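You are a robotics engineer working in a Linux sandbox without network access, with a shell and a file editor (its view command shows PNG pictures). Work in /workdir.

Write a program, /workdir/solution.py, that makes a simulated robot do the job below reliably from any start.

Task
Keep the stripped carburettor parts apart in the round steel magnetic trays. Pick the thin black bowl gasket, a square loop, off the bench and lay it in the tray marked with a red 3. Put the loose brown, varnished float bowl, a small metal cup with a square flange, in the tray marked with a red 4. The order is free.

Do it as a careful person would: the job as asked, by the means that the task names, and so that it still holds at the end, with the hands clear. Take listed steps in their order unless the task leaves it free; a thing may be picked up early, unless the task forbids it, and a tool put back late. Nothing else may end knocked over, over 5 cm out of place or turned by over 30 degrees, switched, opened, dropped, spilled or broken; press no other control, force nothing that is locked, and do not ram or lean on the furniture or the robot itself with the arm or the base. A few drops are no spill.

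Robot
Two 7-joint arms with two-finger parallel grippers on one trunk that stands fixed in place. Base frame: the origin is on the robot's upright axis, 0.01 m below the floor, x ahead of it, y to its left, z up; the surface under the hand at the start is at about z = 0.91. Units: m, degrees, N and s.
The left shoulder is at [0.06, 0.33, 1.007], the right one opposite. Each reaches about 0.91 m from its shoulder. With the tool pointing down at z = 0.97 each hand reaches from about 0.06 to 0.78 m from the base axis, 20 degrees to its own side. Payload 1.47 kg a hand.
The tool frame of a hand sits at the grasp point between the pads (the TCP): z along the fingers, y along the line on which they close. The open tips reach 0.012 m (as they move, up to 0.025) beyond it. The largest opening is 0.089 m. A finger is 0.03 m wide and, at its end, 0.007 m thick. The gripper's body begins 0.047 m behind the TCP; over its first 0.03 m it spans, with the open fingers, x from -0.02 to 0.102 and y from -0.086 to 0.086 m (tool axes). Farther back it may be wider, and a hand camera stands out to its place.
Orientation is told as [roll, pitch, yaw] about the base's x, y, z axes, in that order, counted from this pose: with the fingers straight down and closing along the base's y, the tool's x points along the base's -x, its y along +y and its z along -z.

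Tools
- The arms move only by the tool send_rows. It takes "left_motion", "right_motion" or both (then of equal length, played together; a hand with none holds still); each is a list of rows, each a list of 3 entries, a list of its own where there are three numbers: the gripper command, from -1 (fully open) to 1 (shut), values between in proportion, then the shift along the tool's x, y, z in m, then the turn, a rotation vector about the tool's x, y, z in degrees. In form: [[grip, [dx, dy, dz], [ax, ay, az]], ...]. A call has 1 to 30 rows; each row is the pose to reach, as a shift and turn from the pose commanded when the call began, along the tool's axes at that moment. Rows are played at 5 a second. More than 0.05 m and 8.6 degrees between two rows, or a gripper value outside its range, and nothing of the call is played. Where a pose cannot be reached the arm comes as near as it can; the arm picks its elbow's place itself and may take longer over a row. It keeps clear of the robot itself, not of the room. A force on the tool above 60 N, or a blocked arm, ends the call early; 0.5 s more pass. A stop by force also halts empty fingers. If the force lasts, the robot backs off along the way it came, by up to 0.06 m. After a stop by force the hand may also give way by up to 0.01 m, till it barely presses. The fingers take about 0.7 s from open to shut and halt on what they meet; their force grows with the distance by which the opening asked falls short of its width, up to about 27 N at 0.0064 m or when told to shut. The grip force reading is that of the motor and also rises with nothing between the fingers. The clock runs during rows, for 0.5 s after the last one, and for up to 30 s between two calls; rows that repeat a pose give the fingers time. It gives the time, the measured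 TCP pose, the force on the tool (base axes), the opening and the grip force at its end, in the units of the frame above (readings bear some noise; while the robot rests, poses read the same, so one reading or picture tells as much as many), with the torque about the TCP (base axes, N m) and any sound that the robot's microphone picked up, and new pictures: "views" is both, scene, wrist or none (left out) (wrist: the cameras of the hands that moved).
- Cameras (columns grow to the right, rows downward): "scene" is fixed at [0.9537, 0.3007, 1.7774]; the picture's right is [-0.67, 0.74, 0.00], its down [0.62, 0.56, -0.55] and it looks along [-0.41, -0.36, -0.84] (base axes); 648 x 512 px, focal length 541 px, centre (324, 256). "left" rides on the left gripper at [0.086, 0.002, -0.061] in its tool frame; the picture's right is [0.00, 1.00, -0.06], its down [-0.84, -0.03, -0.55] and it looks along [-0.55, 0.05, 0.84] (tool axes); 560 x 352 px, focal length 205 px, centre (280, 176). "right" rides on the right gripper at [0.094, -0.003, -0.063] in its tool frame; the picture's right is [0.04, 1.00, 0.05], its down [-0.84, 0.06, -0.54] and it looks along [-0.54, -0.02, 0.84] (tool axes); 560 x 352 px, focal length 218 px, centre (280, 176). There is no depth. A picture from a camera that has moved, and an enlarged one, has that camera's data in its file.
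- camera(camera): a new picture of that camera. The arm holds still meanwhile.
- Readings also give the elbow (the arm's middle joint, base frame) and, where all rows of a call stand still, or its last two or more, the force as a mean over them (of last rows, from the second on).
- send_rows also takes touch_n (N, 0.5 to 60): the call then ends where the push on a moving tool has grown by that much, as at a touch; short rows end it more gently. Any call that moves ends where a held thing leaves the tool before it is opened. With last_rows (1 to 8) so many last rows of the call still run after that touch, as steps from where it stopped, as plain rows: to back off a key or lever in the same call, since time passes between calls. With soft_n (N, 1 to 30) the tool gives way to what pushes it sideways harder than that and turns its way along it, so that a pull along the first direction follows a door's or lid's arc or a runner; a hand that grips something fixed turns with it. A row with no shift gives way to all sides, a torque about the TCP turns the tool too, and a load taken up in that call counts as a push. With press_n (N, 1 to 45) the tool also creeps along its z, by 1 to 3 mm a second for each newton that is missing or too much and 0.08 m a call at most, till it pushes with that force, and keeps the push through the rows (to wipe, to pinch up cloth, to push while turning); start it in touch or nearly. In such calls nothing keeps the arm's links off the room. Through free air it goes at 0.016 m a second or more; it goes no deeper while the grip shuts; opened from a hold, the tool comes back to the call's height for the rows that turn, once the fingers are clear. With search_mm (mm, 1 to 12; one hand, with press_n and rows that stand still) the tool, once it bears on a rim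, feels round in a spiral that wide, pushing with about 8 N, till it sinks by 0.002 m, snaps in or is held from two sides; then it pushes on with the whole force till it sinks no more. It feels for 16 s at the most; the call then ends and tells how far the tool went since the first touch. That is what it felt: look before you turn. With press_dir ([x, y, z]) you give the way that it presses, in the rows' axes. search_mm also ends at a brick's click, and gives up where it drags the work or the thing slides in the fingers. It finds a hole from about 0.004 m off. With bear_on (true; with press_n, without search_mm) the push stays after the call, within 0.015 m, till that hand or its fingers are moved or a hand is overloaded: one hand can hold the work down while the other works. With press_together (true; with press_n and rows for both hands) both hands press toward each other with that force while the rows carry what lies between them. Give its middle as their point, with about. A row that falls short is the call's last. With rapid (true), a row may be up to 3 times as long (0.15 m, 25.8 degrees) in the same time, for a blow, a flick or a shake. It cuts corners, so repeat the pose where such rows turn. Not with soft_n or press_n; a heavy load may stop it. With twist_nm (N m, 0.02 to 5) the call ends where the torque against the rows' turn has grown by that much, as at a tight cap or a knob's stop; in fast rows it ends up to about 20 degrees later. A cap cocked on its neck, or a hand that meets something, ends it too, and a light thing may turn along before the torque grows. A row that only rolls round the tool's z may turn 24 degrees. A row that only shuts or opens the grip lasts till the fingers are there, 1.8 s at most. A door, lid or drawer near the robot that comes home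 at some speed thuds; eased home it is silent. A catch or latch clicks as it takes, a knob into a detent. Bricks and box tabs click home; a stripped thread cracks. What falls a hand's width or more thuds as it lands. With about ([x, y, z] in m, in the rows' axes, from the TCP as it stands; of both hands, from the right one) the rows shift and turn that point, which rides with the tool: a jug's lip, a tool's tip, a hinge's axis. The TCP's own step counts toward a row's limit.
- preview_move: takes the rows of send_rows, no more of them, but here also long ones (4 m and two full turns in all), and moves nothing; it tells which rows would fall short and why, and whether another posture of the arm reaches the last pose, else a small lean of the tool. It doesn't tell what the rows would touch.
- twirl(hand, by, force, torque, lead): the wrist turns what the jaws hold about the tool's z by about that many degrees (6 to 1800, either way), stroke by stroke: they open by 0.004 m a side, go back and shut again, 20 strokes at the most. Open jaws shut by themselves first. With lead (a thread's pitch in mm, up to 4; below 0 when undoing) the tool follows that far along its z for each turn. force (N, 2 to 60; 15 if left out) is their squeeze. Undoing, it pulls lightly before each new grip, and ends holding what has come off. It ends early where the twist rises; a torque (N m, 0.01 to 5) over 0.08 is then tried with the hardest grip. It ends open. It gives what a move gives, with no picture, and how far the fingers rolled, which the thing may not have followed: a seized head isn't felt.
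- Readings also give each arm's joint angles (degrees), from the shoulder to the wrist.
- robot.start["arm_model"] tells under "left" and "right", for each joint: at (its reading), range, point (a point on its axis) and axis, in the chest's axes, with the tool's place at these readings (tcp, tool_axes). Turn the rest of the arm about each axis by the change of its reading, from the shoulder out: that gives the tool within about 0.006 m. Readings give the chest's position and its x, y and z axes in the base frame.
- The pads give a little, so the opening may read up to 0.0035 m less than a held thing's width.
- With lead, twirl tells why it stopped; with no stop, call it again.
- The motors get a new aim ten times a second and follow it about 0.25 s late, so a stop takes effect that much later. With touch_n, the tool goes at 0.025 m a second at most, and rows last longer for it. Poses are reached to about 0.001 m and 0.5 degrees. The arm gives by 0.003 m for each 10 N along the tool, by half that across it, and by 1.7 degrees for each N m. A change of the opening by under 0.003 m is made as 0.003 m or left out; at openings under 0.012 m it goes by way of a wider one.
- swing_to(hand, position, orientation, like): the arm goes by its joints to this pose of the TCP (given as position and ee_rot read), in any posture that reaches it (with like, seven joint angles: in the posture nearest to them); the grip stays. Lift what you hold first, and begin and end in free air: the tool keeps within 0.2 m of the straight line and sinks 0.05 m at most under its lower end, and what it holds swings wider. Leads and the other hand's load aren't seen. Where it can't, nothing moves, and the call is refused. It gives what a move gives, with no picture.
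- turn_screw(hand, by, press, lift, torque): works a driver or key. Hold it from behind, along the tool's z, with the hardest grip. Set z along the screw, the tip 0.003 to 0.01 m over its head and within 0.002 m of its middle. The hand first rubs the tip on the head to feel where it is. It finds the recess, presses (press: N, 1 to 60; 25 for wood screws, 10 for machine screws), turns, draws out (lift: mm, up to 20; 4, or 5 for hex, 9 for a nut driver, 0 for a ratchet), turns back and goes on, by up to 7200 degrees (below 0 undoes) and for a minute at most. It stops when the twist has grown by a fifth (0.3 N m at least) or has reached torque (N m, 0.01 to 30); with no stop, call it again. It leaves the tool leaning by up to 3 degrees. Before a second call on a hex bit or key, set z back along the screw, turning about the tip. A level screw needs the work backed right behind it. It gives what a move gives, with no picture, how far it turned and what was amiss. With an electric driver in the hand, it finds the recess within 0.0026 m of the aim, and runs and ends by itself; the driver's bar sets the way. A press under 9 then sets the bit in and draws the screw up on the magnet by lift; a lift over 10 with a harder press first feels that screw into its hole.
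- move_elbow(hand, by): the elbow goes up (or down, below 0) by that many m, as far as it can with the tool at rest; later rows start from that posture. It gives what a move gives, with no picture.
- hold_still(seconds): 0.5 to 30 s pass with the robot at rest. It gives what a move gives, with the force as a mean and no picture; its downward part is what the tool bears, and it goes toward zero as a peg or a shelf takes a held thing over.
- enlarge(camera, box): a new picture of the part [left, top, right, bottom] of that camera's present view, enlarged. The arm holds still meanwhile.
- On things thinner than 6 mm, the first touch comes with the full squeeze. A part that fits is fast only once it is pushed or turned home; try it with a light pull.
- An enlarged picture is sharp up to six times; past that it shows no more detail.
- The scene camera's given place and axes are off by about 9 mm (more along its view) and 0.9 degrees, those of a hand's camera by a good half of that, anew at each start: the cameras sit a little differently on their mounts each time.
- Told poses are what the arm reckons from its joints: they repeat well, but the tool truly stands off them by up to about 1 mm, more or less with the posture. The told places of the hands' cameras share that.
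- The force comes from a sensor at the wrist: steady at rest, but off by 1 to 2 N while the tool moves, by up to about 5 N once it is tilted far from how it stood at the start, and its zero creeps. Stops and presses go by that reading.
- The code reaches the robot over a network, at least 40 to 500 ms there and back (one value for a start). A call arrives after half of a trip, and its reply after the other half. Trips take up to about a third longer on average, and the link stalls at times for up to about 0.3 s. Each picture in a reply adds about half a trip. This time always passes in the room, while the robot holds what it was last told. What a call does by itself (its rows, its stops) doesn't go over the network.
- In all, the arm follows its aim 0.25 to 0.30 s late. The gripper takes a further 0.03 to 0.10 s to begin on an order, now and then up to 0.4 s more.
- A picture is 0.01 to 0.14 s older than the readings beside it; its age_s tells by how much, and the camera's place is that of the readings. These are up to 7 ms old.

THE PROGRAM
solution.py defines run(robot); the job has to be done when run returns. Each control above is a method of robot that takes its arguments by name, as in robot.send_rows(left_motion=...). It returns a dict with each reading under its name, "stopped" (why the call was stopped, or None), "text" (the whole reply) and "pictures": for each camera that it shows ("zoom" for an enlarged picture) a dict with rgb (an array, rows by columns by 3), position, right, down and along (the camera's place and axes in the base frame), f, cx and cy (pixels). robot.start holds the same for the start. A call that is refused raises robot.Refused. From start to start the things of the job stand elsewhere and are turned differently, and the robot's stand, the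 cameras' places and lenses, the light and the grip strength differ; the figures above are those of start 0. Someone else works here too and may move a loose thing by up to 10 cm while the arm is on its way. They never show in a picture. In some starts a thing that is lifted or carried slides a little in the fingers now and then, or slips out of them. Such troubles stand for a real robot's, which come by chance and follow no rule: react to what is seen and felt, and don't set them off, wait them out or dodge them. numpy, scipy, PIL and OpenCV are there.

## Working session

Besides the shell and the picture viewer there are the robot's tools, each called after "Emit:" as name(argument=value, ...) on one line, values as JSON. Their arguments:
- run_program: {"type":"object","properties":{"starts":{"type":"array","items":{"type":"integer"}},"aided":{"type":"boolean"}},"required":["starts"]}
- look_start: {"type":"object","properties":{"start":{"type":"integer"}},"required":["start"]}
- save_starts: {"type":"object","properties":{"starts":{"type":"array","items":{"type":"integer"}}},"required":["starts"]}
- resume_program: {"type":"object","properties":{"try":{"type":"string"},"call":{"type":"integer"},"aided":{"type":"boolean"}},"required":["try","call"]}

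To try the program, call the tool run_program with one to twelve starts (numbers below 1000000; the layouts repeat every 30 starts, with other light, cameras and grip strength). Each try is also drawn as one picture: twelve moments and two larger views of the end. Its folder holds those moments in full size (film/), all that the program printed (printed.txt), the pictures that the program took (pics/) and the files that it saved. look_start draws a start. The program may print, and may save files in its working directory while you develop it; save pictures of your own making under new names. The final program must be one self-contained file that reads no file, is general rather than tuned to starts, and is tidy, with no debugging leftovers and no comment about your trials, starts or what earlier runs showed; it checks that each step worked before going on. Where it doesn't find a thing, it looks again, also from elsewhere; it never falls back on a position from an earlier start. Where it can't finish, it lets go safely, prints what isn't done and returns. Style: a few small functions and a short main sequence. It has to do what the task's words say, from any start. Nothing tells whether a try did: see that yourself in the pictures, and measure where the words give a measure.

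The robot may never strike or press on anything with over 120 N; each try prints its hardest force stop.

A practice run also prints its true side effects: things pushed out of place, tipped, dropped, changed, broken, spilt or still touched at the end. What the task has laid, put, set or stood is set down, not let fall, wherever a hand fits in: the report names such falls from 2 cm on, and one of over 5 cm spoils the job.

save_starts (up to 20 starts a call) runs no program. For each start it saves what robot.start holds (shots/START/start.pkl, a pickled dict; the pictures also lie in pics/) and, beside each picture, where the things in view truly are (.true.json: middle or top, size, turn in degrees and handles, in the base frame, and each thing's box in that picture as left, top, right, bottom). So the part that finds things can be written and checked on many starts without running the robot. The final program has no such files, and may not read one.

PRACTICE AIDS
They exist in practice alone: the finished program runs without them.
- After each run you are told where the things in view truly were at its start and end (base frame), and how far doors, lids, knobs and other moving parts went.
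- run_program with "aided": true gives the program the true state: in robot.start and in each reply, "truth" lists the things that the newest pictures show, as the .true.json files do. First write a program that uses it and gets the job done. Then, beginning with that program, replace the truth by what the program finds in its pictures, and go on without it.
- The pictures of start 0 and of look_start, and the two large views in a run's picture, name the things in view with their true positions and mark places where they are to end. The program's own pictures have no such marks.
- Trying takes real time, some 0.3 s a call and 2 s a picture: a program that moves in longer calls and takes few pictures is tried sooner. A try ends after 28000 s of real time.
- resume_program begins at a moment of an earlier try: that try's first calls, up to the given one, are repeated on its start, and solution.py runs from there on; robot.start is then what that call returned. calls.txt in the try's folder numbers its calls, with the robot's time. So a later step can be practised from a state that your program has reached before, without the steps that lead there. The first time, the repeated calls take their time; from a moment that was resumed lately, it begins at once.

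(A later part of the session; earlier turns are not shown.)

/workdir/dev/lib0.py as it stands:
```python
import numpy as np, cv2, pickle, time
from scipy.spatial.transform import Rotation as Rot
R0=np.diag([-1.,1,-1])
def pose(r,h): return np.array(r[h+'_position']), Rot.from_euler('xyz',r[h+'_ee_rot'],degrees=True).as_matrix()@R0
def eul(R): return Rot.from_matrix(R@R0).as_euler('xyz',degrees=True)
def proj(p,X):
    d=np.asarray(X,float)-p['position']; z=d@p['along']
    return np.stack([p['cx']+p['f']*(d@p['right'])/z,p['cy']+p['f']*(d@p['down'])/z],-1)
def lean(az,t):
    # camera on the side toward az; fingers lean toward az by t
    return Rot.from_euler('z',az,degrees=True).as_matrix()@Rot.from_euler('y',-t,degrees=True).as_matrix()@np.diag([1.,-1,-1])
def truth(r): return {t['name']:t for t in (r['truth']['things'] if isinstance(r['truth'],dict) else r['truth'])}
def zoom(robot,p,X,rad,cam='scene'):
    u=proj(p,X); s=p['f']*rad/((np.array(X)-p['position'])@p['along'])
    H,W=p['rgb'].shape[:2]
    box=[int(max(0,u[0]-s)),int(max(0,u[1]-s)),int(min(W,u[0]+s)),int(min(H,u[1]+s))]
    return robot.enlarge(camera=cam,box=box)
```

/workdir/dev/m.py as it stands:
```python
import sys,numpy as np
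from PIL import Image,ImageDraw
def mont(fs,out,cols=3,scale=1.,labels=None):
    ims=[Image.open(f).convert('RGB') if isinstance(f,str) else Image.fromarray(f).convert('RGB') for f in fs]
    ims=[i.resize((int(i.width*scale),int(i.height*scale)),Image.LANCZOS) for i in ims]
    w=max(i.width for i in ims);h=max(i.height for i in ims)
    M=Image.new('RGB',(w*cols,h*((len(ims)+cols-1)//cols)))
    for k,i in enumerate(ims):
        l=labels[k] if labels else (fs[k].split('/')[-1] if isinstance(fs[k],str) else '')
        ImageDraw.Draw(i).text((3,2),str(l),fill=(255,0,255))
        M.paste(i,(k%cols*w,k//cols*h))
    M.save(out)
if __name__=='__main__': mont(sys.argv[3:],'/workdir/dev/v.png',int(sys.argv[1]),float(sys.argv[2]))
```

View /workdir/dev/v2.png

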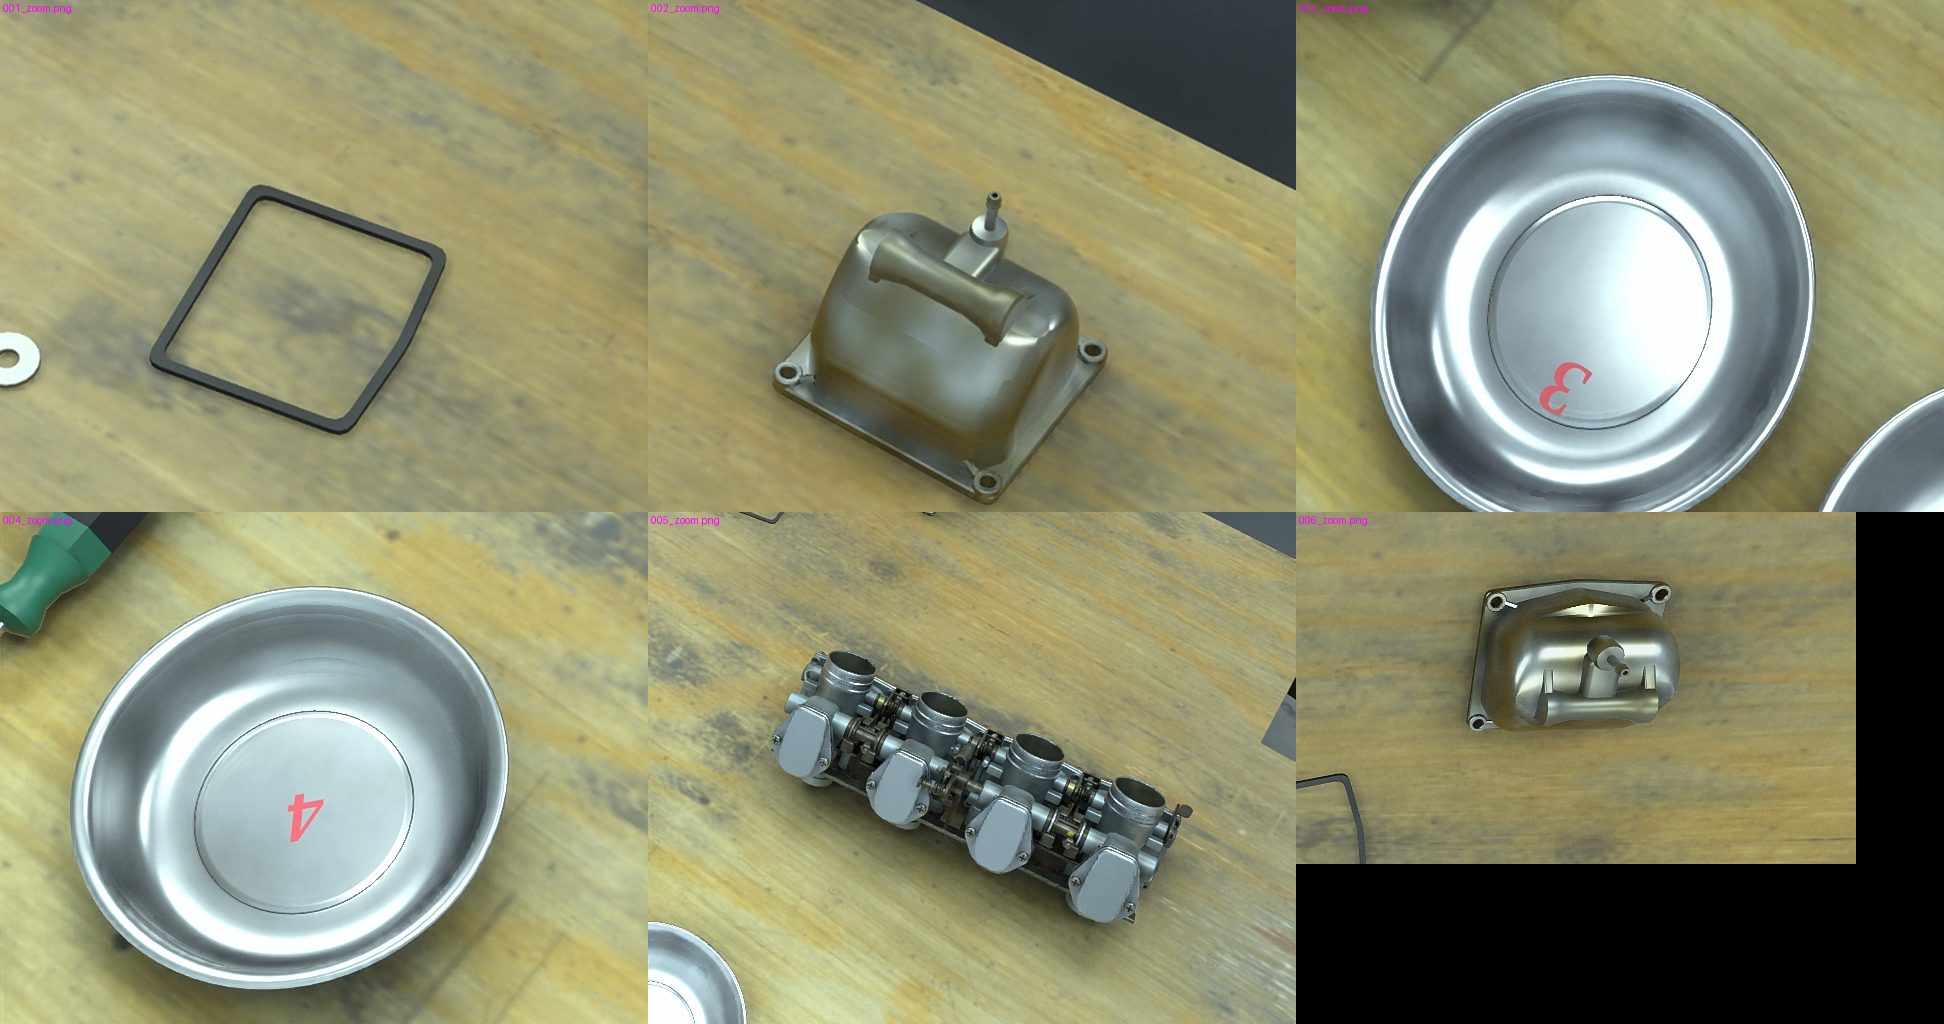

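View /workdir/dev/v.png

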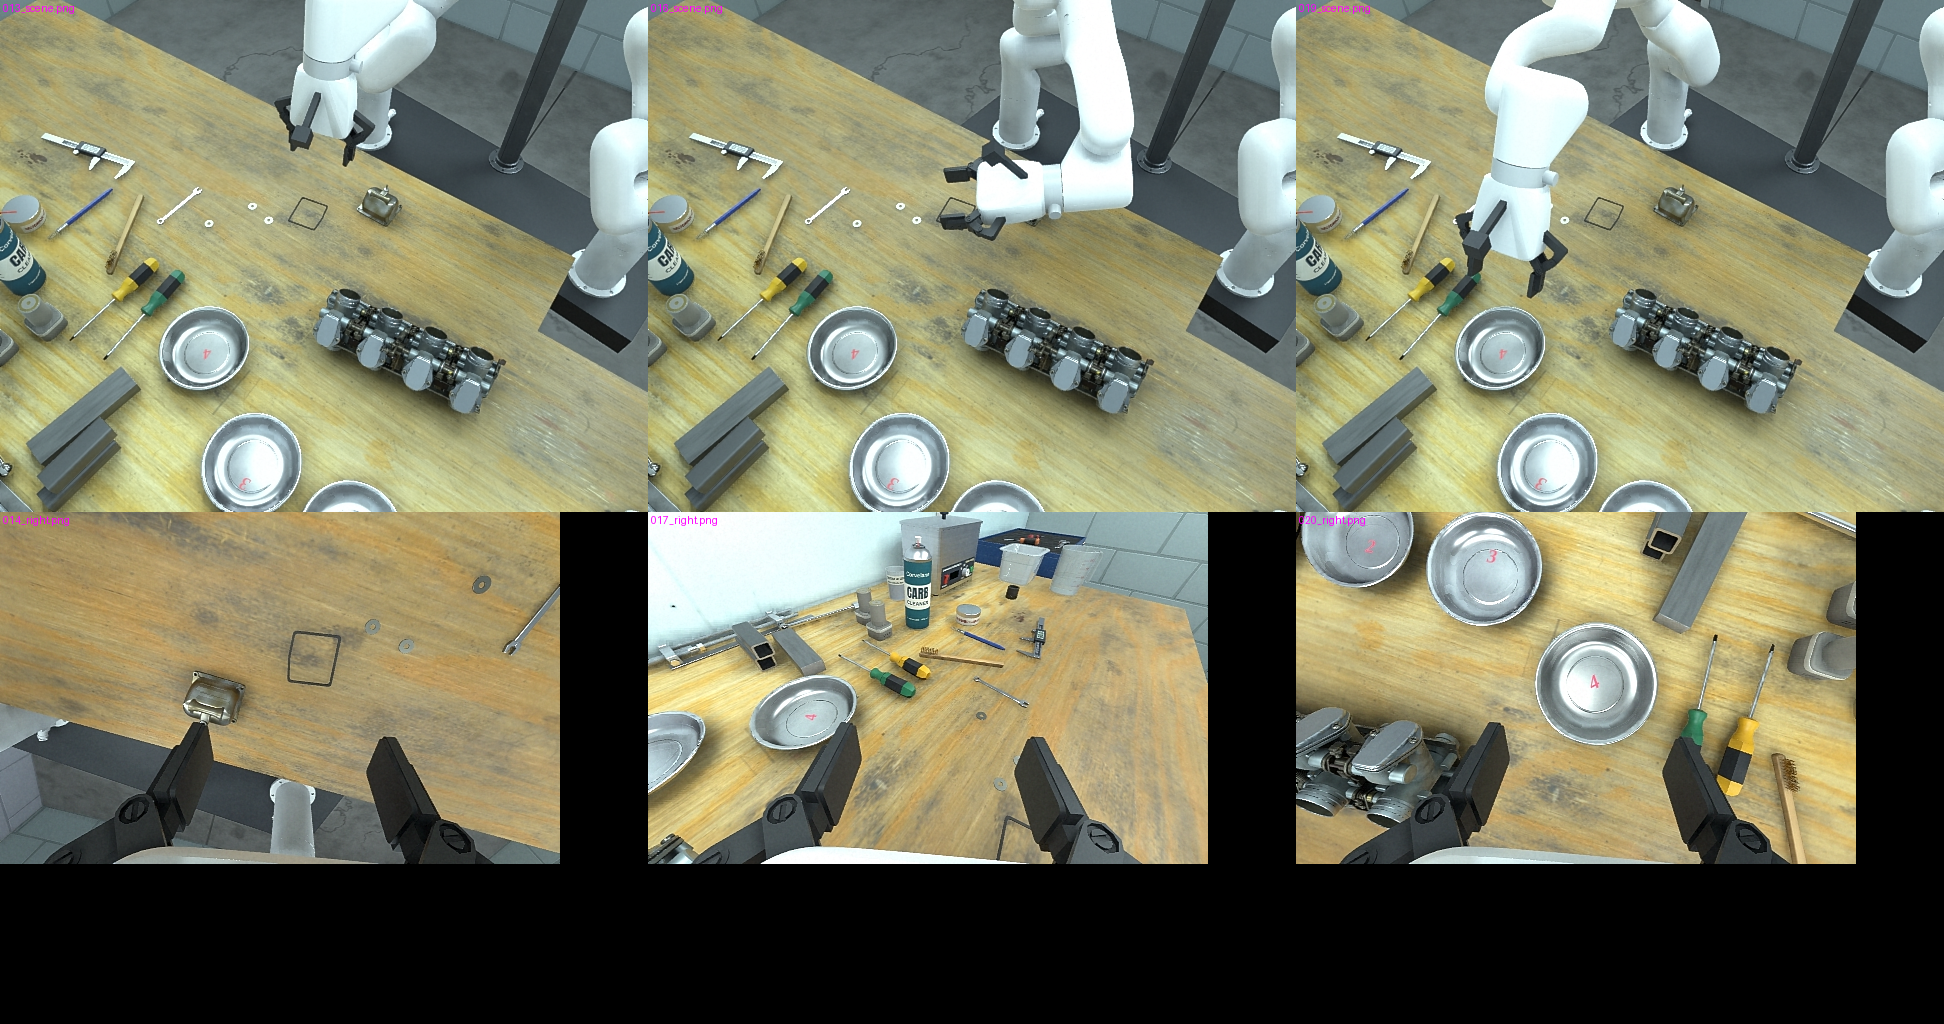

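```bash
cd /workdir; cat >> dev/lib0.py <<'E'
class A:
    def __init__(s,robot): s.robot=robot; s.r=robot.start; s.g={'left':-1,'right':-1}
    def move(s,h,P=None,R=None,g=None,step=.04,turn=8,d=None,**kw):
        p0,Ra=pose(s.r,h); P=p0 if P is None else np.array(P,float); R=Ra if R is None else R
        if d is not None: P=P+d
        if g is not None: s.g[h]=g
        rv=Rot.from_matrix(Ra.T@R).as_rotvec()
        n=max(1,int(np.ceil(max(np.linalg.norm(P-p0)/step,np.degrees(np.linalg.norm(rv))/turn))))
        W=[(p0+(P-p0)*k/n,Ra@Rot.from_rotvec(rv*k/n).as_matrix()) for k in range(1,n+1)]
        for i in range(0,n,30):
            p,Q=pose(s.r,h)
            rows=[[float(s.g[h]),(Q.T@(a-p)).tolist(),Rot.from_matrix(Q.T@b).as_rotvec(degrees=True).tolist()] for a,b in W[i:i+30]]
            s.r=s.robot.send_rows(**{h+'_motion':rows},**kw)
            if s.r['stopped']: break
        return s.r
    def swing(s,h,P,R,**kw):
        s.r=s.robot.swing_to(hand=h,position=[float(x) for x in P],orientation=eul(R).tolist(),**kw); return s.r
    def show(s,h,tag):
        r=s.r; ex={k:v for k,v in r.items() if not k.startswith(('left_','right_','chest')) and k not in('text','truth','pictures','time_s') and v}
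        print(tag,r['time_s'],*[r[h+'_'+k] for k in('position','ee_rot','wrist_force','width','grip_force','joint angles')],ex)
    def tr(s,n,cam='scene'):
        t=truth(s.robot.camera(camera=cam)).get(n); print('   ',t and {k:t[k] for k in('centre','yaw','tilt','foot_top_z')}); return t
def gw(w): return float(np.clip(1-2*w/.0888,-1,1))
def ux(a): return np.array([np.cos(np.radians(a)),np.sin(np.radians(a)),0])
Z=np.array([0,0,1.])
G='hardened old gasket';B='spare float bowl'
E
cat dev/lib0.py > solution.py; cat >> solution.py <<'E'
def run(robot):
    a=A(robot); h='right'; T=truth(robot.start)
    a.swing('left',[.42,.2,1.17],lean(-72,123)); a.show('left','L')
    a.swing(h,[.45,-.3,1.05],lean(18,0))
    for t in (0,20,40):
        for w in (0,.025,.05,.07,.0888):
            a.move(h,[.45,-.3,.945],lean(18,t)); a.move(h,g=gw(w)); a.move(h,d=-.03*Z,touch_n=2,step=.002); a.show(h,f'touch {t} {w}')
            a.move(h,d=.01*Z)
    c=np.array(T[G]['centre']); P=c+ux(18+90)*-.028-ux(18)*.018
    P=c+ux(18+90)*.0295-ux(18)*.015
    a.move(h,P+.08*Z,lean(18,35),g=gw(.025),views='wrist')
    a.move(h,P+.035*Z); a.move(h,d=-.02*Z,touch_n=2,step=.002,views='wrist'); a.show(h,'down')
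    a.move(h,d=.001*Z);a.show(h,'up'); a.move(h,g=1,views='wrist'); a.show(h,'shut'); a.tr(G,h)
    a.move(h,d=.05*Z,step=.01); a.show(h,'lift'); a.tr(G,h)
    a.move(h,[.52,-.1,1.22]); a.tr(G,h); p=robot.camera(camera='left')['pictures']['left']; zoom(robot,p,[.5,-.1,1.25],.11,'left')
    a.move(h,P+.035*Z); a.move(h,d=-.02*Z,touch_n=2,step=.002); a.show(h,'down'); a.move(h,g=gw(.02)); a.move(h,d=.12*Z); a.tr(G,h)
    c=np.array(T[B]['centre'])
    for z in (.05,.04,.03):
        P=np.array([c[0],c[1],.91+z])
        a.move(h,P+.1*Z,lean(7,35),g=-1); a.move(h,P,touch_n=5); a.show(h,'atbowl'); a.move(h,g=1); a.show(h,'shut'); a.tr(B,h)
        a.move(h,d=.03*Z,step=.01); a.show(h,'lift'); a.tr(B,h)
        if z>.035: a.move(h,d=-.035*Z,touch_n=3); a.show(h,'set'); a.move(h,g=-1); a.move(h,d=.1*Z); c=a.tr(B,h)['centre']
    a.move(h,[.52,-.1,1.28]); a.tr(B,h); p=robot.camera(camera='left')['pictures']['left']; zoom(robot,p,[.52,-.1,1.28],.06,'left')
E
```

```text
(no output)
```

Emit:
run_program(starts=[0], aided=true)

```text
start 0: the program crashed; ended at 0 s after 1 calls; force stops 0; side effects: none; picture: runs/004_start0/film.png
truly, at the start (base frame, m): hardened old gasket middle [0.462, -0.174, 0.911], turned 18.0 degrees; magnetic tray 3 top [0.876, 0.096, 0.921], turned -79.0 degrees; spare float bowl middle [0.356, -0.074, 0.939], turned 97.0 degrees; magnetic tray 4 top [0.801, -0.094, 0.921], turned -77.0 degrees; choke lever middle [0.567, 0.16, 0.984], turned to -0.0 degrees (shut 0.0, open 72.0); throttle lever middle [0.616, 0.16, 1.011], turned to -0.0 degrees (shut 0.0, open 55.0); steel washer middle [0.528, -0.22, 0.911], turned -119.0 degrees; steel washer middle [0.524, -0.27, 0.911], turned -51.0 degrees; carburettor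 bank middle [0.597, 0.158, 0.965], turned -76.0 degrees; float bowl middle [0.557, 0.109, 0.927], turned -76.0 degrees; float bowl middle [0.538, 0.181, 0.927], turned -76.0 degrees; top cover middle [0.649, 0.132, 1.014], turned -76.0 degrees; top cover middle [0.631, 0.205, 1.014], turned -76.0 degrees; float bowl middle [0.576, 0.036, 0.927], turned -76.0 degrees; top cover middle [0.668, 0.06, 1.014], turned -76.0 degrees; float bowl middle [0.519, 0.254, 0.927], turned -76.0 degrees
truly, at the end (base frame, m): hardened old gasket middle [0.462, -0.174, 0.911], turned 18.0 degrees; magnetic tray 3 top [0.876, 0.096, 0.921], turned -79.0 degrees; spare float bowl middle [0.356, -0.074, 0.939], turned 97.0 degrees; magnetic tray 4 top [0.801, -0.094, 0.921], turned -77.0 degrees; choke lever middle [0.567, 0.16, 0.984], turned to -0.0 degrees (shut 0.0, open 72.0); throttle lever middle [0.616, 0.16, 1.011], turned to -0.0 degrees (shut 0.0, open 55.0); steel washer middle [0.528, -0.22, 0.911], turned -119.0 degrees; steel washer middle [0.524, -0.27, 0.911], turned -51.0 degrees; carburettor bank middle [0.597, 0.158, 0.965], turned -76.0 degrees; float bowl middle [0.557, 0.109, 0.927], turned -76.0 degrees; float bowl middle [0.538, 0.181, 0.927], turned -76.0 degrees; top cover middle [0.649, 0.132, 1.014], turned -76.0 degrees; top cover middle [0.631, 0.205, 1.014], turned -76.0 degrees; float bowl middle [0.576, 0.036, 0.927], turned -76.0 degrees; top cover middle [0.668, 0.06, 1.014], turned -76.0 degrees; first drain screw middle [0.518, 0.23, 0.917], turned to 0.0 degrees (shut 0.0, open 360.0)
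truly, parts that move: choke lever turns from 0 (shut) to 72 (open) degrees: -0 at the start, -0 to -0 on the way, -0 at the end; throttle lever turns from 0 (shut) to 55 (open) degrees: -0 at the start, -0 to -0 on the way, -0 at the end; first drain screw turns from 0 (shut) to 360 (open) degrees: 0 at the start, 0 to 0 on the way, 0 at the end
Traceback (most recent call last):
  File "solution.py", line 46, in run
    a.swing('left',[.42,.2,1.17],lean(-72,123)); a.show('left','L')
    ~~~~~~~^^^^^^^^^^^^^^^^^^^^^^^^^^^^^^^^^^^^
  File "solution.py", line 34, in swing
    s.r=s.robot.swing_to(hand=h,position=[float(x) for x in P],orientation=eul(R).tolist(),**kw); return s.r
        ~~~~~~~~~~~~~~~~^^^^^^^^^^^^^^^^^^^^^^^^^^^^^^^^^^^^^^^^^^^^^^^^^^^^^^^^^^^^^^^^^^^^^^^^
Refused: it found no way there; nothing moved
```

```bash
cd /workdir; python3 - <<'E'
s=open('solution.py').read()
s=s.replace("a.swing('left',[.42,.2,1.17],lean(-72,123)); a.show('left','L')","a.swing('left',[.42,.3,1.2],lean(-72,30)); a.move('left',[.42,.2,1.17],lean(-72,115)); a.show('left','L')")
open('solution.py','w').write(s)
E
```

```text
(no output)
```

Emit:
run_program(starts=[0], aided=true)

```text
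start 0: the program ran to its end; ended at 143 s after 110 calls; force stops 0; side effects: spare bowl is still touched; picture: runs/005_start0/film.png
truly, at the start (base frame, m): hardened old gasket middle [0.462, -0.174, 0.911], turned 18.0 degrees; magnetic tray 3 top [0.876, 0.096, 0.921], turned -79.0 degrees; spare float bowl middle [0.356, -0.074, 0.939], turned 97.0 degrees; magnetic tray 4 top [0.801, -0.094, 0.921], turned -77.0 degrees; choke lever middle [0.567, 0.16, 0.984], turned to -0.0 degrees (shut 0.0, open 72.0); throttle lever middle [0.616, 0.16, 1.011], turned to -0.0 degrees (shut 0.0, open 55.0); steel washer middle [0.528, -0.22, 0.911], turned -119.0 degrees; steel washer middle [0.524, -0.27, 0.911], turned -51.0 degrees; carburettor bank middle [0.597, 0.158, 0.965], turned -76.0 degrees; float bowl middle [0.557, 0.109, 0.927], turned -76.0 degrees; float bowl middle [0.538, 0.181, 0.927], turned -76.0 degrees; top cover middle [0.649, 0.132, 1.014], turned -76.0 degrees; top cover middle [0.631, 0.205, 1.014], turned -76.0 degrees; float bowl middle [0.576, 0.036, 0.927], turned -76.0 degrees; top cover middle [0.668, 0.06, 1.014], turned -76.0 degrees; float bowl middle [0.519, 0.254, 0.927], turned -76.0 degrees
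truly, at the end (base frame, m): hardened old gasket middle [0.463, -0.177, 0.911], turned 13.0 degrees; magnetic tray 3 top [0.876, 0.096, 0.921], turned -79.0 degrees; spare float bowl middle [0.52, -0.098, 1.279], turned 97.0 degrees; magnetic tray 4 top [0.801, -0.094, 0.921], turned -77.0 degrees; choke lever middle [0.567, 0.16, 0.984], turned to -0.0 degrees (shut 0.0, open 72.0); throttle lever middle [0.616, 0.16, 1.011], turned to -0.0 degrees (shut 0.0, open 55.0); top cover middle [0.612, 0.278, 1.014], turned -76.0 degrees; top cover middle [0.631, 0.205, 1.014], turned -76.0 degrees; float bowl middle [0.519, 0.254, 0.927], turned -76.0 degrees; float bowl middle [0.538, 0.181, 0.927], turned -76.0 degrees; carburettor bank middle [0.597, 0.158, 0.965], turned -76.0 degrees; top cover middle [0.649, 0.132, 1.014], turned -76.0 degrees; float bowl middle [0.557, 0.109, 0.927], turned -76.0 degrees; top cover middle [0.668, 0.06, 1.014], turned -76.0 degrees; float bowl middle [0.576, 0.036, 0.927], turned -76.0 degrees; steel washer middle [0.528, -0.22, 0.911], turned -119.0 degrees
truly, parts that move: choke lever turns from 0 (shut) to 72 (open) degrees: -0 at the start, -0 to -0 on the way, -0 at the end; throttle lever turns from 0 (shut) to 55 (open) degrees: -0 at the start, -0 to -0 on the way, -0 at the end; fourth drain screw turns from 0 (shut) to 360 (open) degrees: 0 at the start, 0 to 0 on the way, 0 at the end; third drain screw turns from 0 (shut) to 360 (open) degrees: 0 at the start, 0 to 0 on the way, 0 at the end; first drain screw turns from 0 (shut) to 360 (open) degrees: 0 at the start, 0 to 0 on the way, 0 at the end
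l changed by as much as was asked; the commanded pose now lies on the row's line, as far along as the tool got"}
    {'centre': [0.356, -0.073, 0.939], 'yaw': 97.0, 'tilt': 0, 'foot_top_z': [0.91, 0.968]}
atbowl 121.6 [0.3564, -0.0729, 0.9503] [0.0, 34.9, -173.1] [0.6, 0.6, -1.3] 0.0888 0.1 [-13.1, -60.8, 65.6, 155.5, 53.3, 38.1, 5.1] {"right joints allow a turn about the tool's z of": [150.0, -250.0]}
shut 123.4 [0.3563, -0.073, 0.9501] [-0.1, 34.9, -173.1] [0.6, 0.7, -1.4] 0.0648 26.9 [-13.1, -60.8, 65.6, 155.5, 53.3, 38.0, 5.0] {"right joints allow a turn about the tool's z of": [150.0, -250.0]}
    {'centre': [0.356, -0.073, 0.939], 'yaw': 97.0, 'tilt': 0, 'foot_top_z': [0.91, 0.968]}
lift 125.0 [0.3566, -0.0727, 0.9804] [-0.1, 34.9, -173.2] [0.8, 0.9, -2.4] 0.0648 26.9 [-13.5, -63.3, 60.6, 152.8, 49.8, 43.6, 5.0] {"right joints allow a turn about the tool's z of": [120.0, -250.0]}
    {'centre': [0.356, -0.072, 0.969], 'yaw': 97.0, 'tilt': 0, 'foot_top_z': [0.94, 0.998]}
set 127.3 [0.3574, -0.0739, 0.95] [-0.1, 35.0, -173.2] [0.1, 0.3, -0.9] 0.0648 26.4 [-13.2, -60.8, 65.6, 155.6, 53.5, 37.8, 4.8] {'stopped': "stopped in row 1 (right hand): the force on the tool changed by as much as was asked; the commanded pose now lies on the row's line, as far along as the tool got", "right joints allow a turn about the tool's z of": [150.0, -250.0], 'stopped in row 1 (right hand)': "the force on the tool changed by as much as was asked; the commanded pose now lies on the row's line, as far along as the tool got"}
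    {'centre': [0.357, -0.073, 0.939], 'yaw': 97.0, 'tilt': 0, 'foot_top_z': [0.91, 0.968]}
atbowl 136.2 [0.3569, -0.0731, 0.9403] [-0.1, 35.0, -173.2] [0.4, 0.7, -1.5] 0.0888 0.0 [-13.0, -59.3, 67.4, 156.3, 54.2, 35.5, 5.3] {"right joints allow a turn about the tool's z of": [170.0, -250.0]}
shut 138.0 [0.3569, -0.073, 0.9404] [-0.2, 35.0, -173.2] [0.2, 0.7, -1.3] 0.0648 27.6 [-13.0, -59.2, 67.4, 156.3, 54.3, 35.5, 5.3] {"right joints allow a turn about the tool's z of": [170.0, -250.0]}
    {'centre': [0.357, -0.072, 0.939], 'yaw': 97.0, 'tilt': 0, 'foot_top_z': [0.91, 0.968]}
lift 139.6 [0.3569, -0.0731, 0.97] [-0.1, 35.1, -173.2] [0.3, 0.9, -2.5] 0.0648 26.8 [-13.0, -62.2, 62.1, 154.0, 50.5, 41.2, 5.4] {"right joints allow a turn about the tool's z of": [130.0, -250.0]}
    {'centre': [0.357, -0.073, 0.969], 'yaw': 97.0, 'tilt': 0, 'foot_top_z': [0.94, 0.998]}
    {'centre': [0.52, -0.098, 1.279], 'yaw': 97.0, 'tilt': 0, 'foot_top_z': [1.25, 1.308]}
```

```bash
cd /workdir; sed -E "s/\{'stopped': \"stopped in (row [0-9]+).*/STOP \1/; s/\{\"right joints.*//" runs/005_start0/printed.txt; ls runs/005_start0/pics/*.png | xargs -n1 basename | tr '\n' ' '
```

```text
L 4.8 [0.4199, 0.2003, 1.1694] [179.4, 65.3, -72.6] [2.1, -4.2, -0.1] 0.0888 0.1 [-1.2, -21.0, -17.8, 154.8, 103.4, 102.7, -133.0] {"left joints allow a turn about the tool's z of": [40.0, -310.0]}
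touch 0 0 12.6 [0.4499, -0.2995, 0.9345] [0.1, 0.1, -161.9] [-0.3, 0.1, 0.4] 0.0 20.2 [-47.0, -19.8, 48.3, 135.7, 17.1, 58.7, -27.6] STOP row 8
touch 0 0.025 17.3 [0.4498, -0.3002, 0.9356] [-0.3, 0.0, -161.9] [0.2, -0.2, 0.4] 0.0248 0.1 [-46.7, -19.4, 47.8, 135.4, 17.0, 59.2, -27.7] STOP row 7
touch 0 0.05 22.2 [0.4502, -0.3001, 0.933] [0.1, 0.1, -162.4] [0.1, 0.1, 0.4] 0.05 0.0 [-46.4, -19.3, 47.8, 135.8, 16.7, 58.3, -26.7] STOP row 8
touch 0 0.07 27.7 [0.4502, -0.2996, 0.9292] [-0.1, -0.4, -161.9] [-0.1, 0.2, 0.6] 0.07 0.1 [-46.1, -18.2, 47.8, 135.7, 15.7, 58.1, -26.4] STOP row 10
touch 0 0.0888 33.8 [0.4505, -0.2998, 0.9225] [-0.1, 0.2, -161.9] [0.1, 0.0, -0.1] 0.0888 0.0 [-45.4, -17.7, 47.4, 136.8, 15.8, 56.3, -26.5] STOP row 14
touch 20 0 39.2 [0.4504, -0.3002, 0.9383] [0.2, 20.0, -162.1] [-0.1, 0.4, 0.3] 0.0 21.7 [-32.9, -30.8, 35.2, 151.5, 36.6, 40.1, -42.3] STOP row 6
touch 20 0.025 43.7 [0.4504, -0.3001, 0.9392] [0.0, 19.9, -161.9] [0.3, 0.5, 0.1] 0.0248 0.0 [-32.6, -30.6, 34.7, 151.3, 36.3, 40.3, -42.2] STOP row 5
touch 20 0.05 48.2 [0.4506, -0.3002, 0.9371] [0.0, 19.9, -161.9] [-0.2, 0.9, 0.2] 0.05 0.0 [-32.3, -30.2, 34.5, 151.5, 36.1, 39.8, -42.2] STOP row 6
touch 20 0.07 53.4 [0.4502, -0.3003, 0.9333] [-0.1, 20.3, -161.9] [-0.2, 0.3, -0.1] 0.07 0.1 [-31.5, -29.9, 34.0, 152.2, 36.8, 38.6, -42.7] STOP row 9
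touch 20 0.0888 59.0 [0.4505, -0.2999, 0.9271] [0.1, 19.9, -162.4] [0.0, 0.6, 0.2] 0.0888 0.9 [-31.5, -28.9, 34.7, 152.5, 36.2, 37.3, -41.6] STOP row 12
touch 40 0 64.1 [0.4498, -0.3001, 0.9386] [-0.3, 39.6, -162.0] [0.2, 0.2, 0.0] 0.0 21.5 [-11.8, -32.5, 20.6, 163.0, 66.4, 18.0, -67.8] STOP row 5
touch 40 0.025 68.6 [0.4509, -0.3002, 0.9393] [0.0, 40.2, -162.3] [0.4, 1.2, -0.4] 0.0248 0.0 [-10.8, -32.3, 20.3, 163.1, 67.7, 16.6, -68.3] STOP row 5
touch 40 0.05 73.3 [0.45, -0.2998, 0.9375] [0.0, 40.2, -161.8] [0.3, 0.7, -0.1] 0.05 0.2 [-10.1, -32.0, 19.6, 163.3, 68.1, 16.4, -69.4] STOP row 6
touch 40 0.07 78.1 [0.451, -0.3001, 0.9344] [0.2, 39.7, -161.7] [-0.4, 0.6, -0.3] 0.07 0.1 [-9.9, -31.1, 19.5, 163.1, 67.8, 15.8, -69.3] STOP row 8
touch 40 0.0888 83.7 [0.4499, -0.3011, 0.9294] [0.0, 40.2, -162.3] [0.7, 0.6, -0.6] 0.0888 0.2 [-7.9, -30.2, 18.5, 163.4, 70.9, 13.8, -71.7] STOP row 11
down 88.9 [0.4388, -0.1505, 0.9398] [-0.1, 34.9, -161.8] [0.2, 0.9, -0.4] 0.0248 0.1 [-15.7, -33.5, 50.2, 157.1, 54.8, 17.7, -30.1] STOP row 6
up 89.7 [0.4391, -0.1503, 0.9408] [-0.1, 34.9, -161.8] [0.5, 0.9, -0.7] 0.0248 0.0 [-15.7, -33.7, 50.0, 157.0, 54.7, 18.0, -30.0] 
shut 91.0 [0.4392, -0.1502, 0.9411] [-0.1, 35.0, -161.8] [0.5, 0.6, -0.5] 0.0 21.6 [-15.7, -33.7, 50.0, 157.0, 54.7, 18.0, -30.0] 
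    {'centre': [0.461, -0.174, 0.911], 'yaw': 12.0, 'tilt': 0, 'foot_top_z': [0.91, 0.912]}
lift 93.0 [0.439, -0.151, 0.9908] [-0.1, 35.0, -161.8] [0.6, 0.8, -1.0] 0.0 21.9 [-16.7, -41.9, 44.8, 153.3, 48.3, 30.0, -26.0] 
    {'centre': [0.46, -0.174, 0.911], 'yaw': 12.0, 'tilt': 0, 'foot_top_z': [0.91, 0.912]}
    {'centre': [0.46, -0.174, 0.911], 'yaw': 12.0, 'tilt': 0, 'foot_top_z': [0.91, 0.912]}
down 99.3 [0.4395, -0.1482, 0.9411] [-0.1, 34.9, -161.8] [0.1, 0.7, -0.5] 0.0 21.3 [-15.7, -33.4, 50.2, 156.8, 54.3, 17.8, -29.4] STOP row 5
    {'centre': [0.463, -0.177, 0.911], 'yaw': 13.0, 'tilt': 0, 'foot_top_z': [0.91, 0.912]}
atbowl 107.8 [0.3565, -0.0742, 0.9605] [-0.2, 35.1, -173.3] [0.5, 0.8, -1.3] 0.0888 0.1 [-13.1, -62.2, 63.8, 154.9, 52.5, 40.1, 4.9] 
shut 109.5 [0.3563, -0.0741, 0.9605] [-0.2, 35.1, -173.3] [0.6, 0.5, -1.3] 0.064 26.7 [-13.1, -62.2, 63.8, 154.9, 52.5, 40.1, 4.9] 
    {'centre': [0.356, -0.074, 0.939], 'yaw': 97.0, 'tilt': 0, 'foot_top_z': [0.91, 0.968]}
lift 111.1 [0.356, -0.0741, 0.9909] [-0.3, 35.1, -173.4] [0.7, 0.7, -2.4] 0.064 26.6 [-13.1, -63.8, 58.7, 152.2, 48.2, 45.0, 5.4] 
    {'centre': [0.356, -0.074, 0.97], 'yaw': 97.0, 'tilt': 0, 'foot_top_z': [0.94, 0.999]}
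set 113.4 [0.3562, -0.0734, 0.9606] [-0.3, 35.2, -173.3] [0.5, 0.9, -0.9] 0.064 26.6 [-13.1, -62.3, 64.0, 154.9, 52.7, 40.0, 4.9] STOP row 1
    {'centre': [0.356, -0.073, 0.939], 'yaw': 97.0, 'tilt': 0, 'foot_top_z': [0.91, 0.968]}
atbowl 121.6 [0.3564, -0.0729, 0.9503] [0.0, 34.9, -173.1] [0.6, 0.6, -1.3] 0.0888 0.1 [-13.1, -60.8, 65.6, 155.5, 53.3, 38.1, 5.1] 
shut 123.4 [0.3563, -0.073, 0.9501] [-0.1, 34.9, -173.1] [0.6, 0.7, -1.4] 0.0648 26.9 [-13.1, -60.8, 65.6, 155.5, 53.3, 38.0, 5.0] 
    {'centre': [0.356, -0.073, 0.939], 'yaw': 97.0, 'tilt': 0, 'foot_top_z': [0.91, 0.968]}
lift 125.0 [0.3566, -0.0727, 0.9804] [-0.1, 34.9, -173.2] [0.8, 0.9, -2.4] 0.0648 26.9 [-13.5, -63.3, 60.6, 152.8, 49.8, 43.6, 5.0] 
    {'centre': [0.356, -0.072, 0.969], 'yaw': 97.0, 'tilt': 0, 'foot_top_z': [0.94, 0.998]}
set 127.3 [0.3574, -0.0739, 0.95] [-0.1, 35.0, -173.2] [0.1, 0.3, -0.9] 0.0648 26.4 [-13.2, -60.8, 65.6, 155.6, 53.5, 37.8, 4.8] STOP row 1
    {'centre': [0.357, -0.073, 0.939], 'yaw': 97.0, 'tilt': 0, 'foot_top_z': [0.91, 0.968]}
atbowl 136.2 [0.3569, -0.0731, 0.9403] [-0.1, 35.0, -173.2] [0.4, 0.7, -1.5] 0.0888 0.0 [-13.0, -59.3, 67.4, 156.3, 54.2, 35.5, 5.3] 
shut 138.0 [0.3569, -0.073, 0.9404] [-0.2, 35.0, -173.2] [0.2, 0.7, -1.3] 0.0648 27.6 [-13.0, -59.2, 67.4, 156.3, 54.3, 35.5, 5.3] 
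    {'centre': [0.357, -0.072, 0.939], 'yaw': 97.0, 'tilt': 0, 'foot_top_z': [0.91, 0.968]}
lift 139.6 [0.3569, -0.0731, 0.97] [-0.1, 35.1, -173.2] [0.3, 0.9, -2.5] 0.0648 26.8 [-13.0, -62.2, 62.1, 154.0, 50.5, 41.2, 5.4] 
    {'centre': [0.357, -0.073, 0.969], 'yaw': 97.0, 'tilt': 0, 'foot_top_z': [0.94, 0.998]}
    {'centre': [0.52, -0.098, 1.279], 'yaw': 97.0, 'tilt': 0, 'foot_top_z': [1.25, 1.308]}
000_left.png 000_right.png 000_scene.png 078_right.png 081_right.png 083_right.png 085_right.png 087_right.png 089_right.png 090_left.png 091_zoom.png 097_right.png 103_right.png 105_right.png 110_right.png 115_right.png 117_right.png 122_right.png 127_right.png 129_right.png 131_right.png 132_left.png 133_zoom.png 
```

```bash
cd /workdir; python3 dev/m.py 3 1 runs/005_start0/pics/{081_right,083_right,087_right,090_left,091_zoom,133_zoom,103_right,129_right,132_left}.png
```

```text
(no output)
```

View /workdir/dev/v.png

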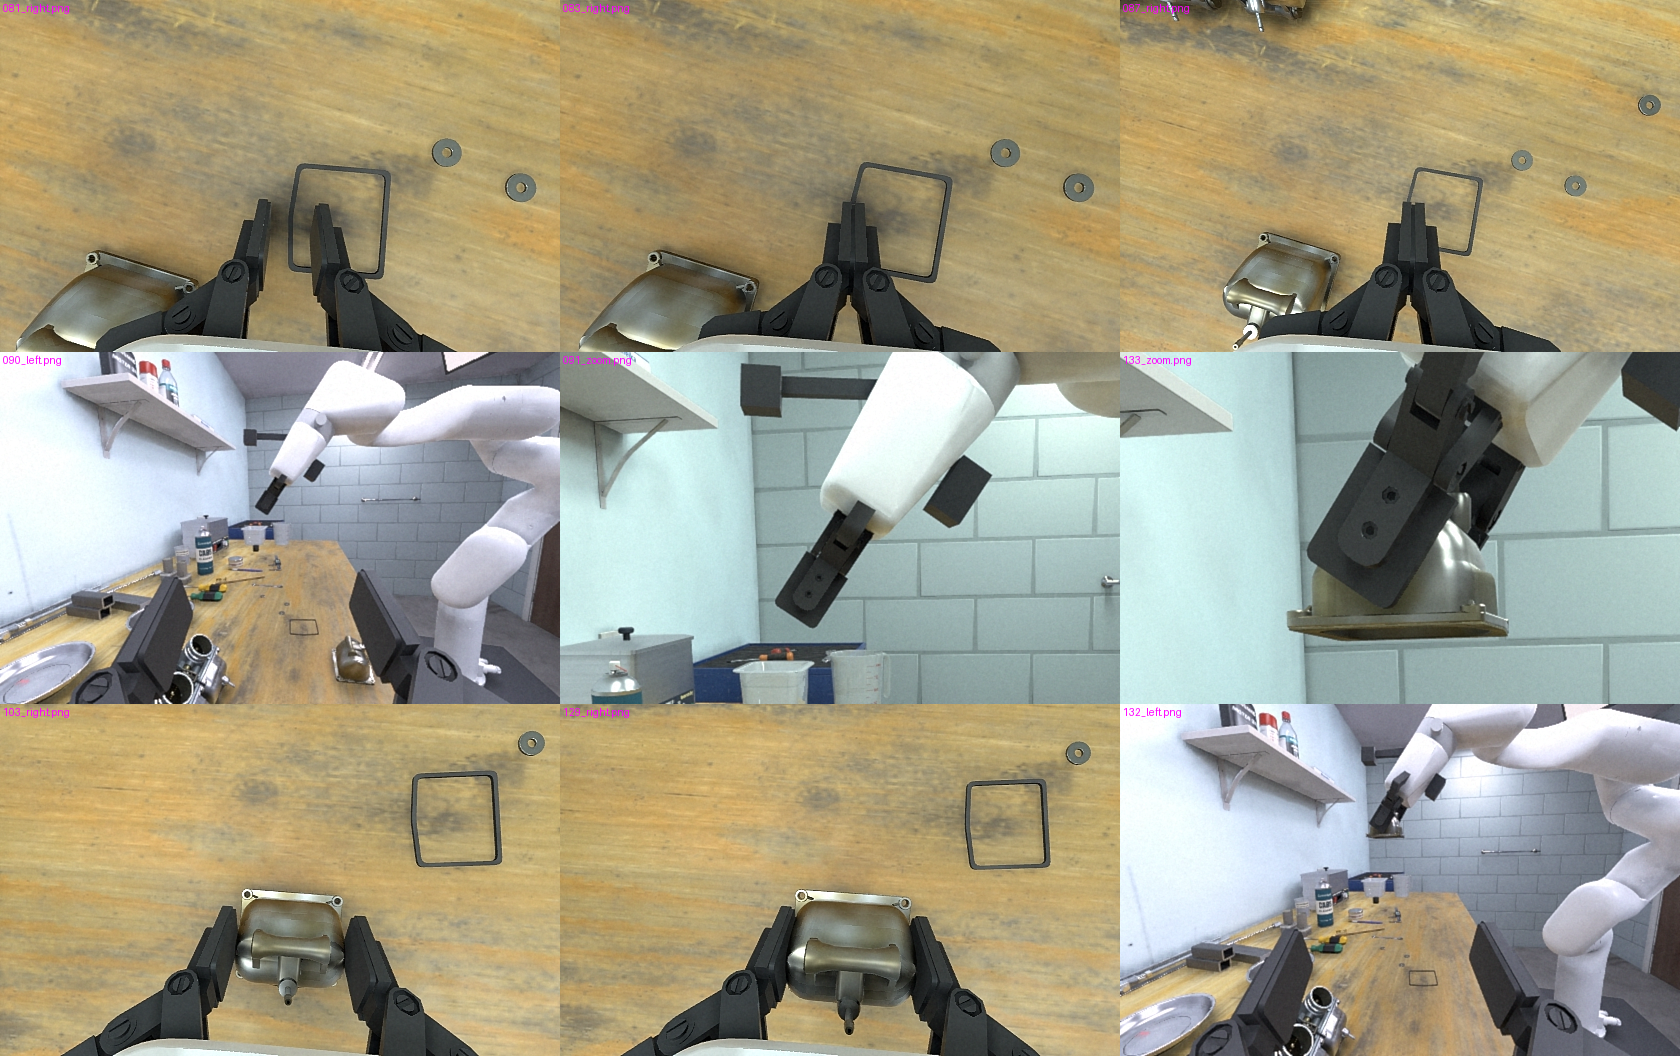

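```bash
cd /workdir; python3 - <<'E'
s=open('dev/lib0.py').read()
s=s.replace("""ex={k:v for k,v in r.items() if not k.startswith(('left_','right_','chest')) and k not in('text','truth','pictures','time_s') and v}""","""ex={k[:50]:str(v)[:90] for k,v in r.items() if not k.startswith(('left_','right_','chest','stopped in')) and 'joints allow' not in k and k not in('text','truth','pictures','time_s') and v}""")
open('dev/lib0.py','w').write(s)
E
cat dev/lib0.py > solution.py; cat >> solution.py <<'E'
def run(robot):
    a=A(robot); h='right'; T=truth(robot.start)
    a.swing('left',[.35,.45,1.2],lean(0,10))
    a.swing(h,[.45,-.2,1.05],lean(18,20))
    for mode,t,off,dz in [('wall',35,-.015,-.001),('wall',35,0,0),('wall',42,-.02,-.002),('wall',0,0,-.001),('kink',35,-.015,-.001),('across',35,0,.0005),('across',35,-.015,.0005),('across',0,0,.0005),('long',35,-.012,.001)]:
        g=truth(robot.camera(camera=h))[G]; c=np.array(g['centre']); y=g['yaw']
        if mode=='long': y-=90
        side={'wall':-.0295,'kink':.0285}.get(mode,0); w={'across':.07,'long':.077}.get(mode,.016)
        P=c+ux(y+90)*side+ux(y)*off
        a.move(h,P+.08*Z,lean(y,t),g=gw(w))
        a.move(h,P+.033*Z); a.move(h,d=-.02*Z,touch_n=2,step=.002); a.show(h,f'{mode} {t} {off} {dz}\n down')
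        a.move(h,d=dz*Z);a.show(h,' up'); a.move(h,g=1); a.show(h,' shut')
        a.move(h,d=.02*Z,step=.005); a.show(h,' lift'); a.tr(G,h)
        a.move(h,d=[.1,-.05,.05]);a.move(h,d=[-.1,.05,-.05]); a.r=robot.hold_still(seconds=5); a.show(h,' moved');a.tr(G,h)
        a.move(h,d=-.03*Z,touch_n=2,step=.003); a.move(h,d=.001*Z); a.move(h,g=gw(w)); a.move(h,d=.08*Z); a.tr(G,h)
E
```

```text
(no output)
```

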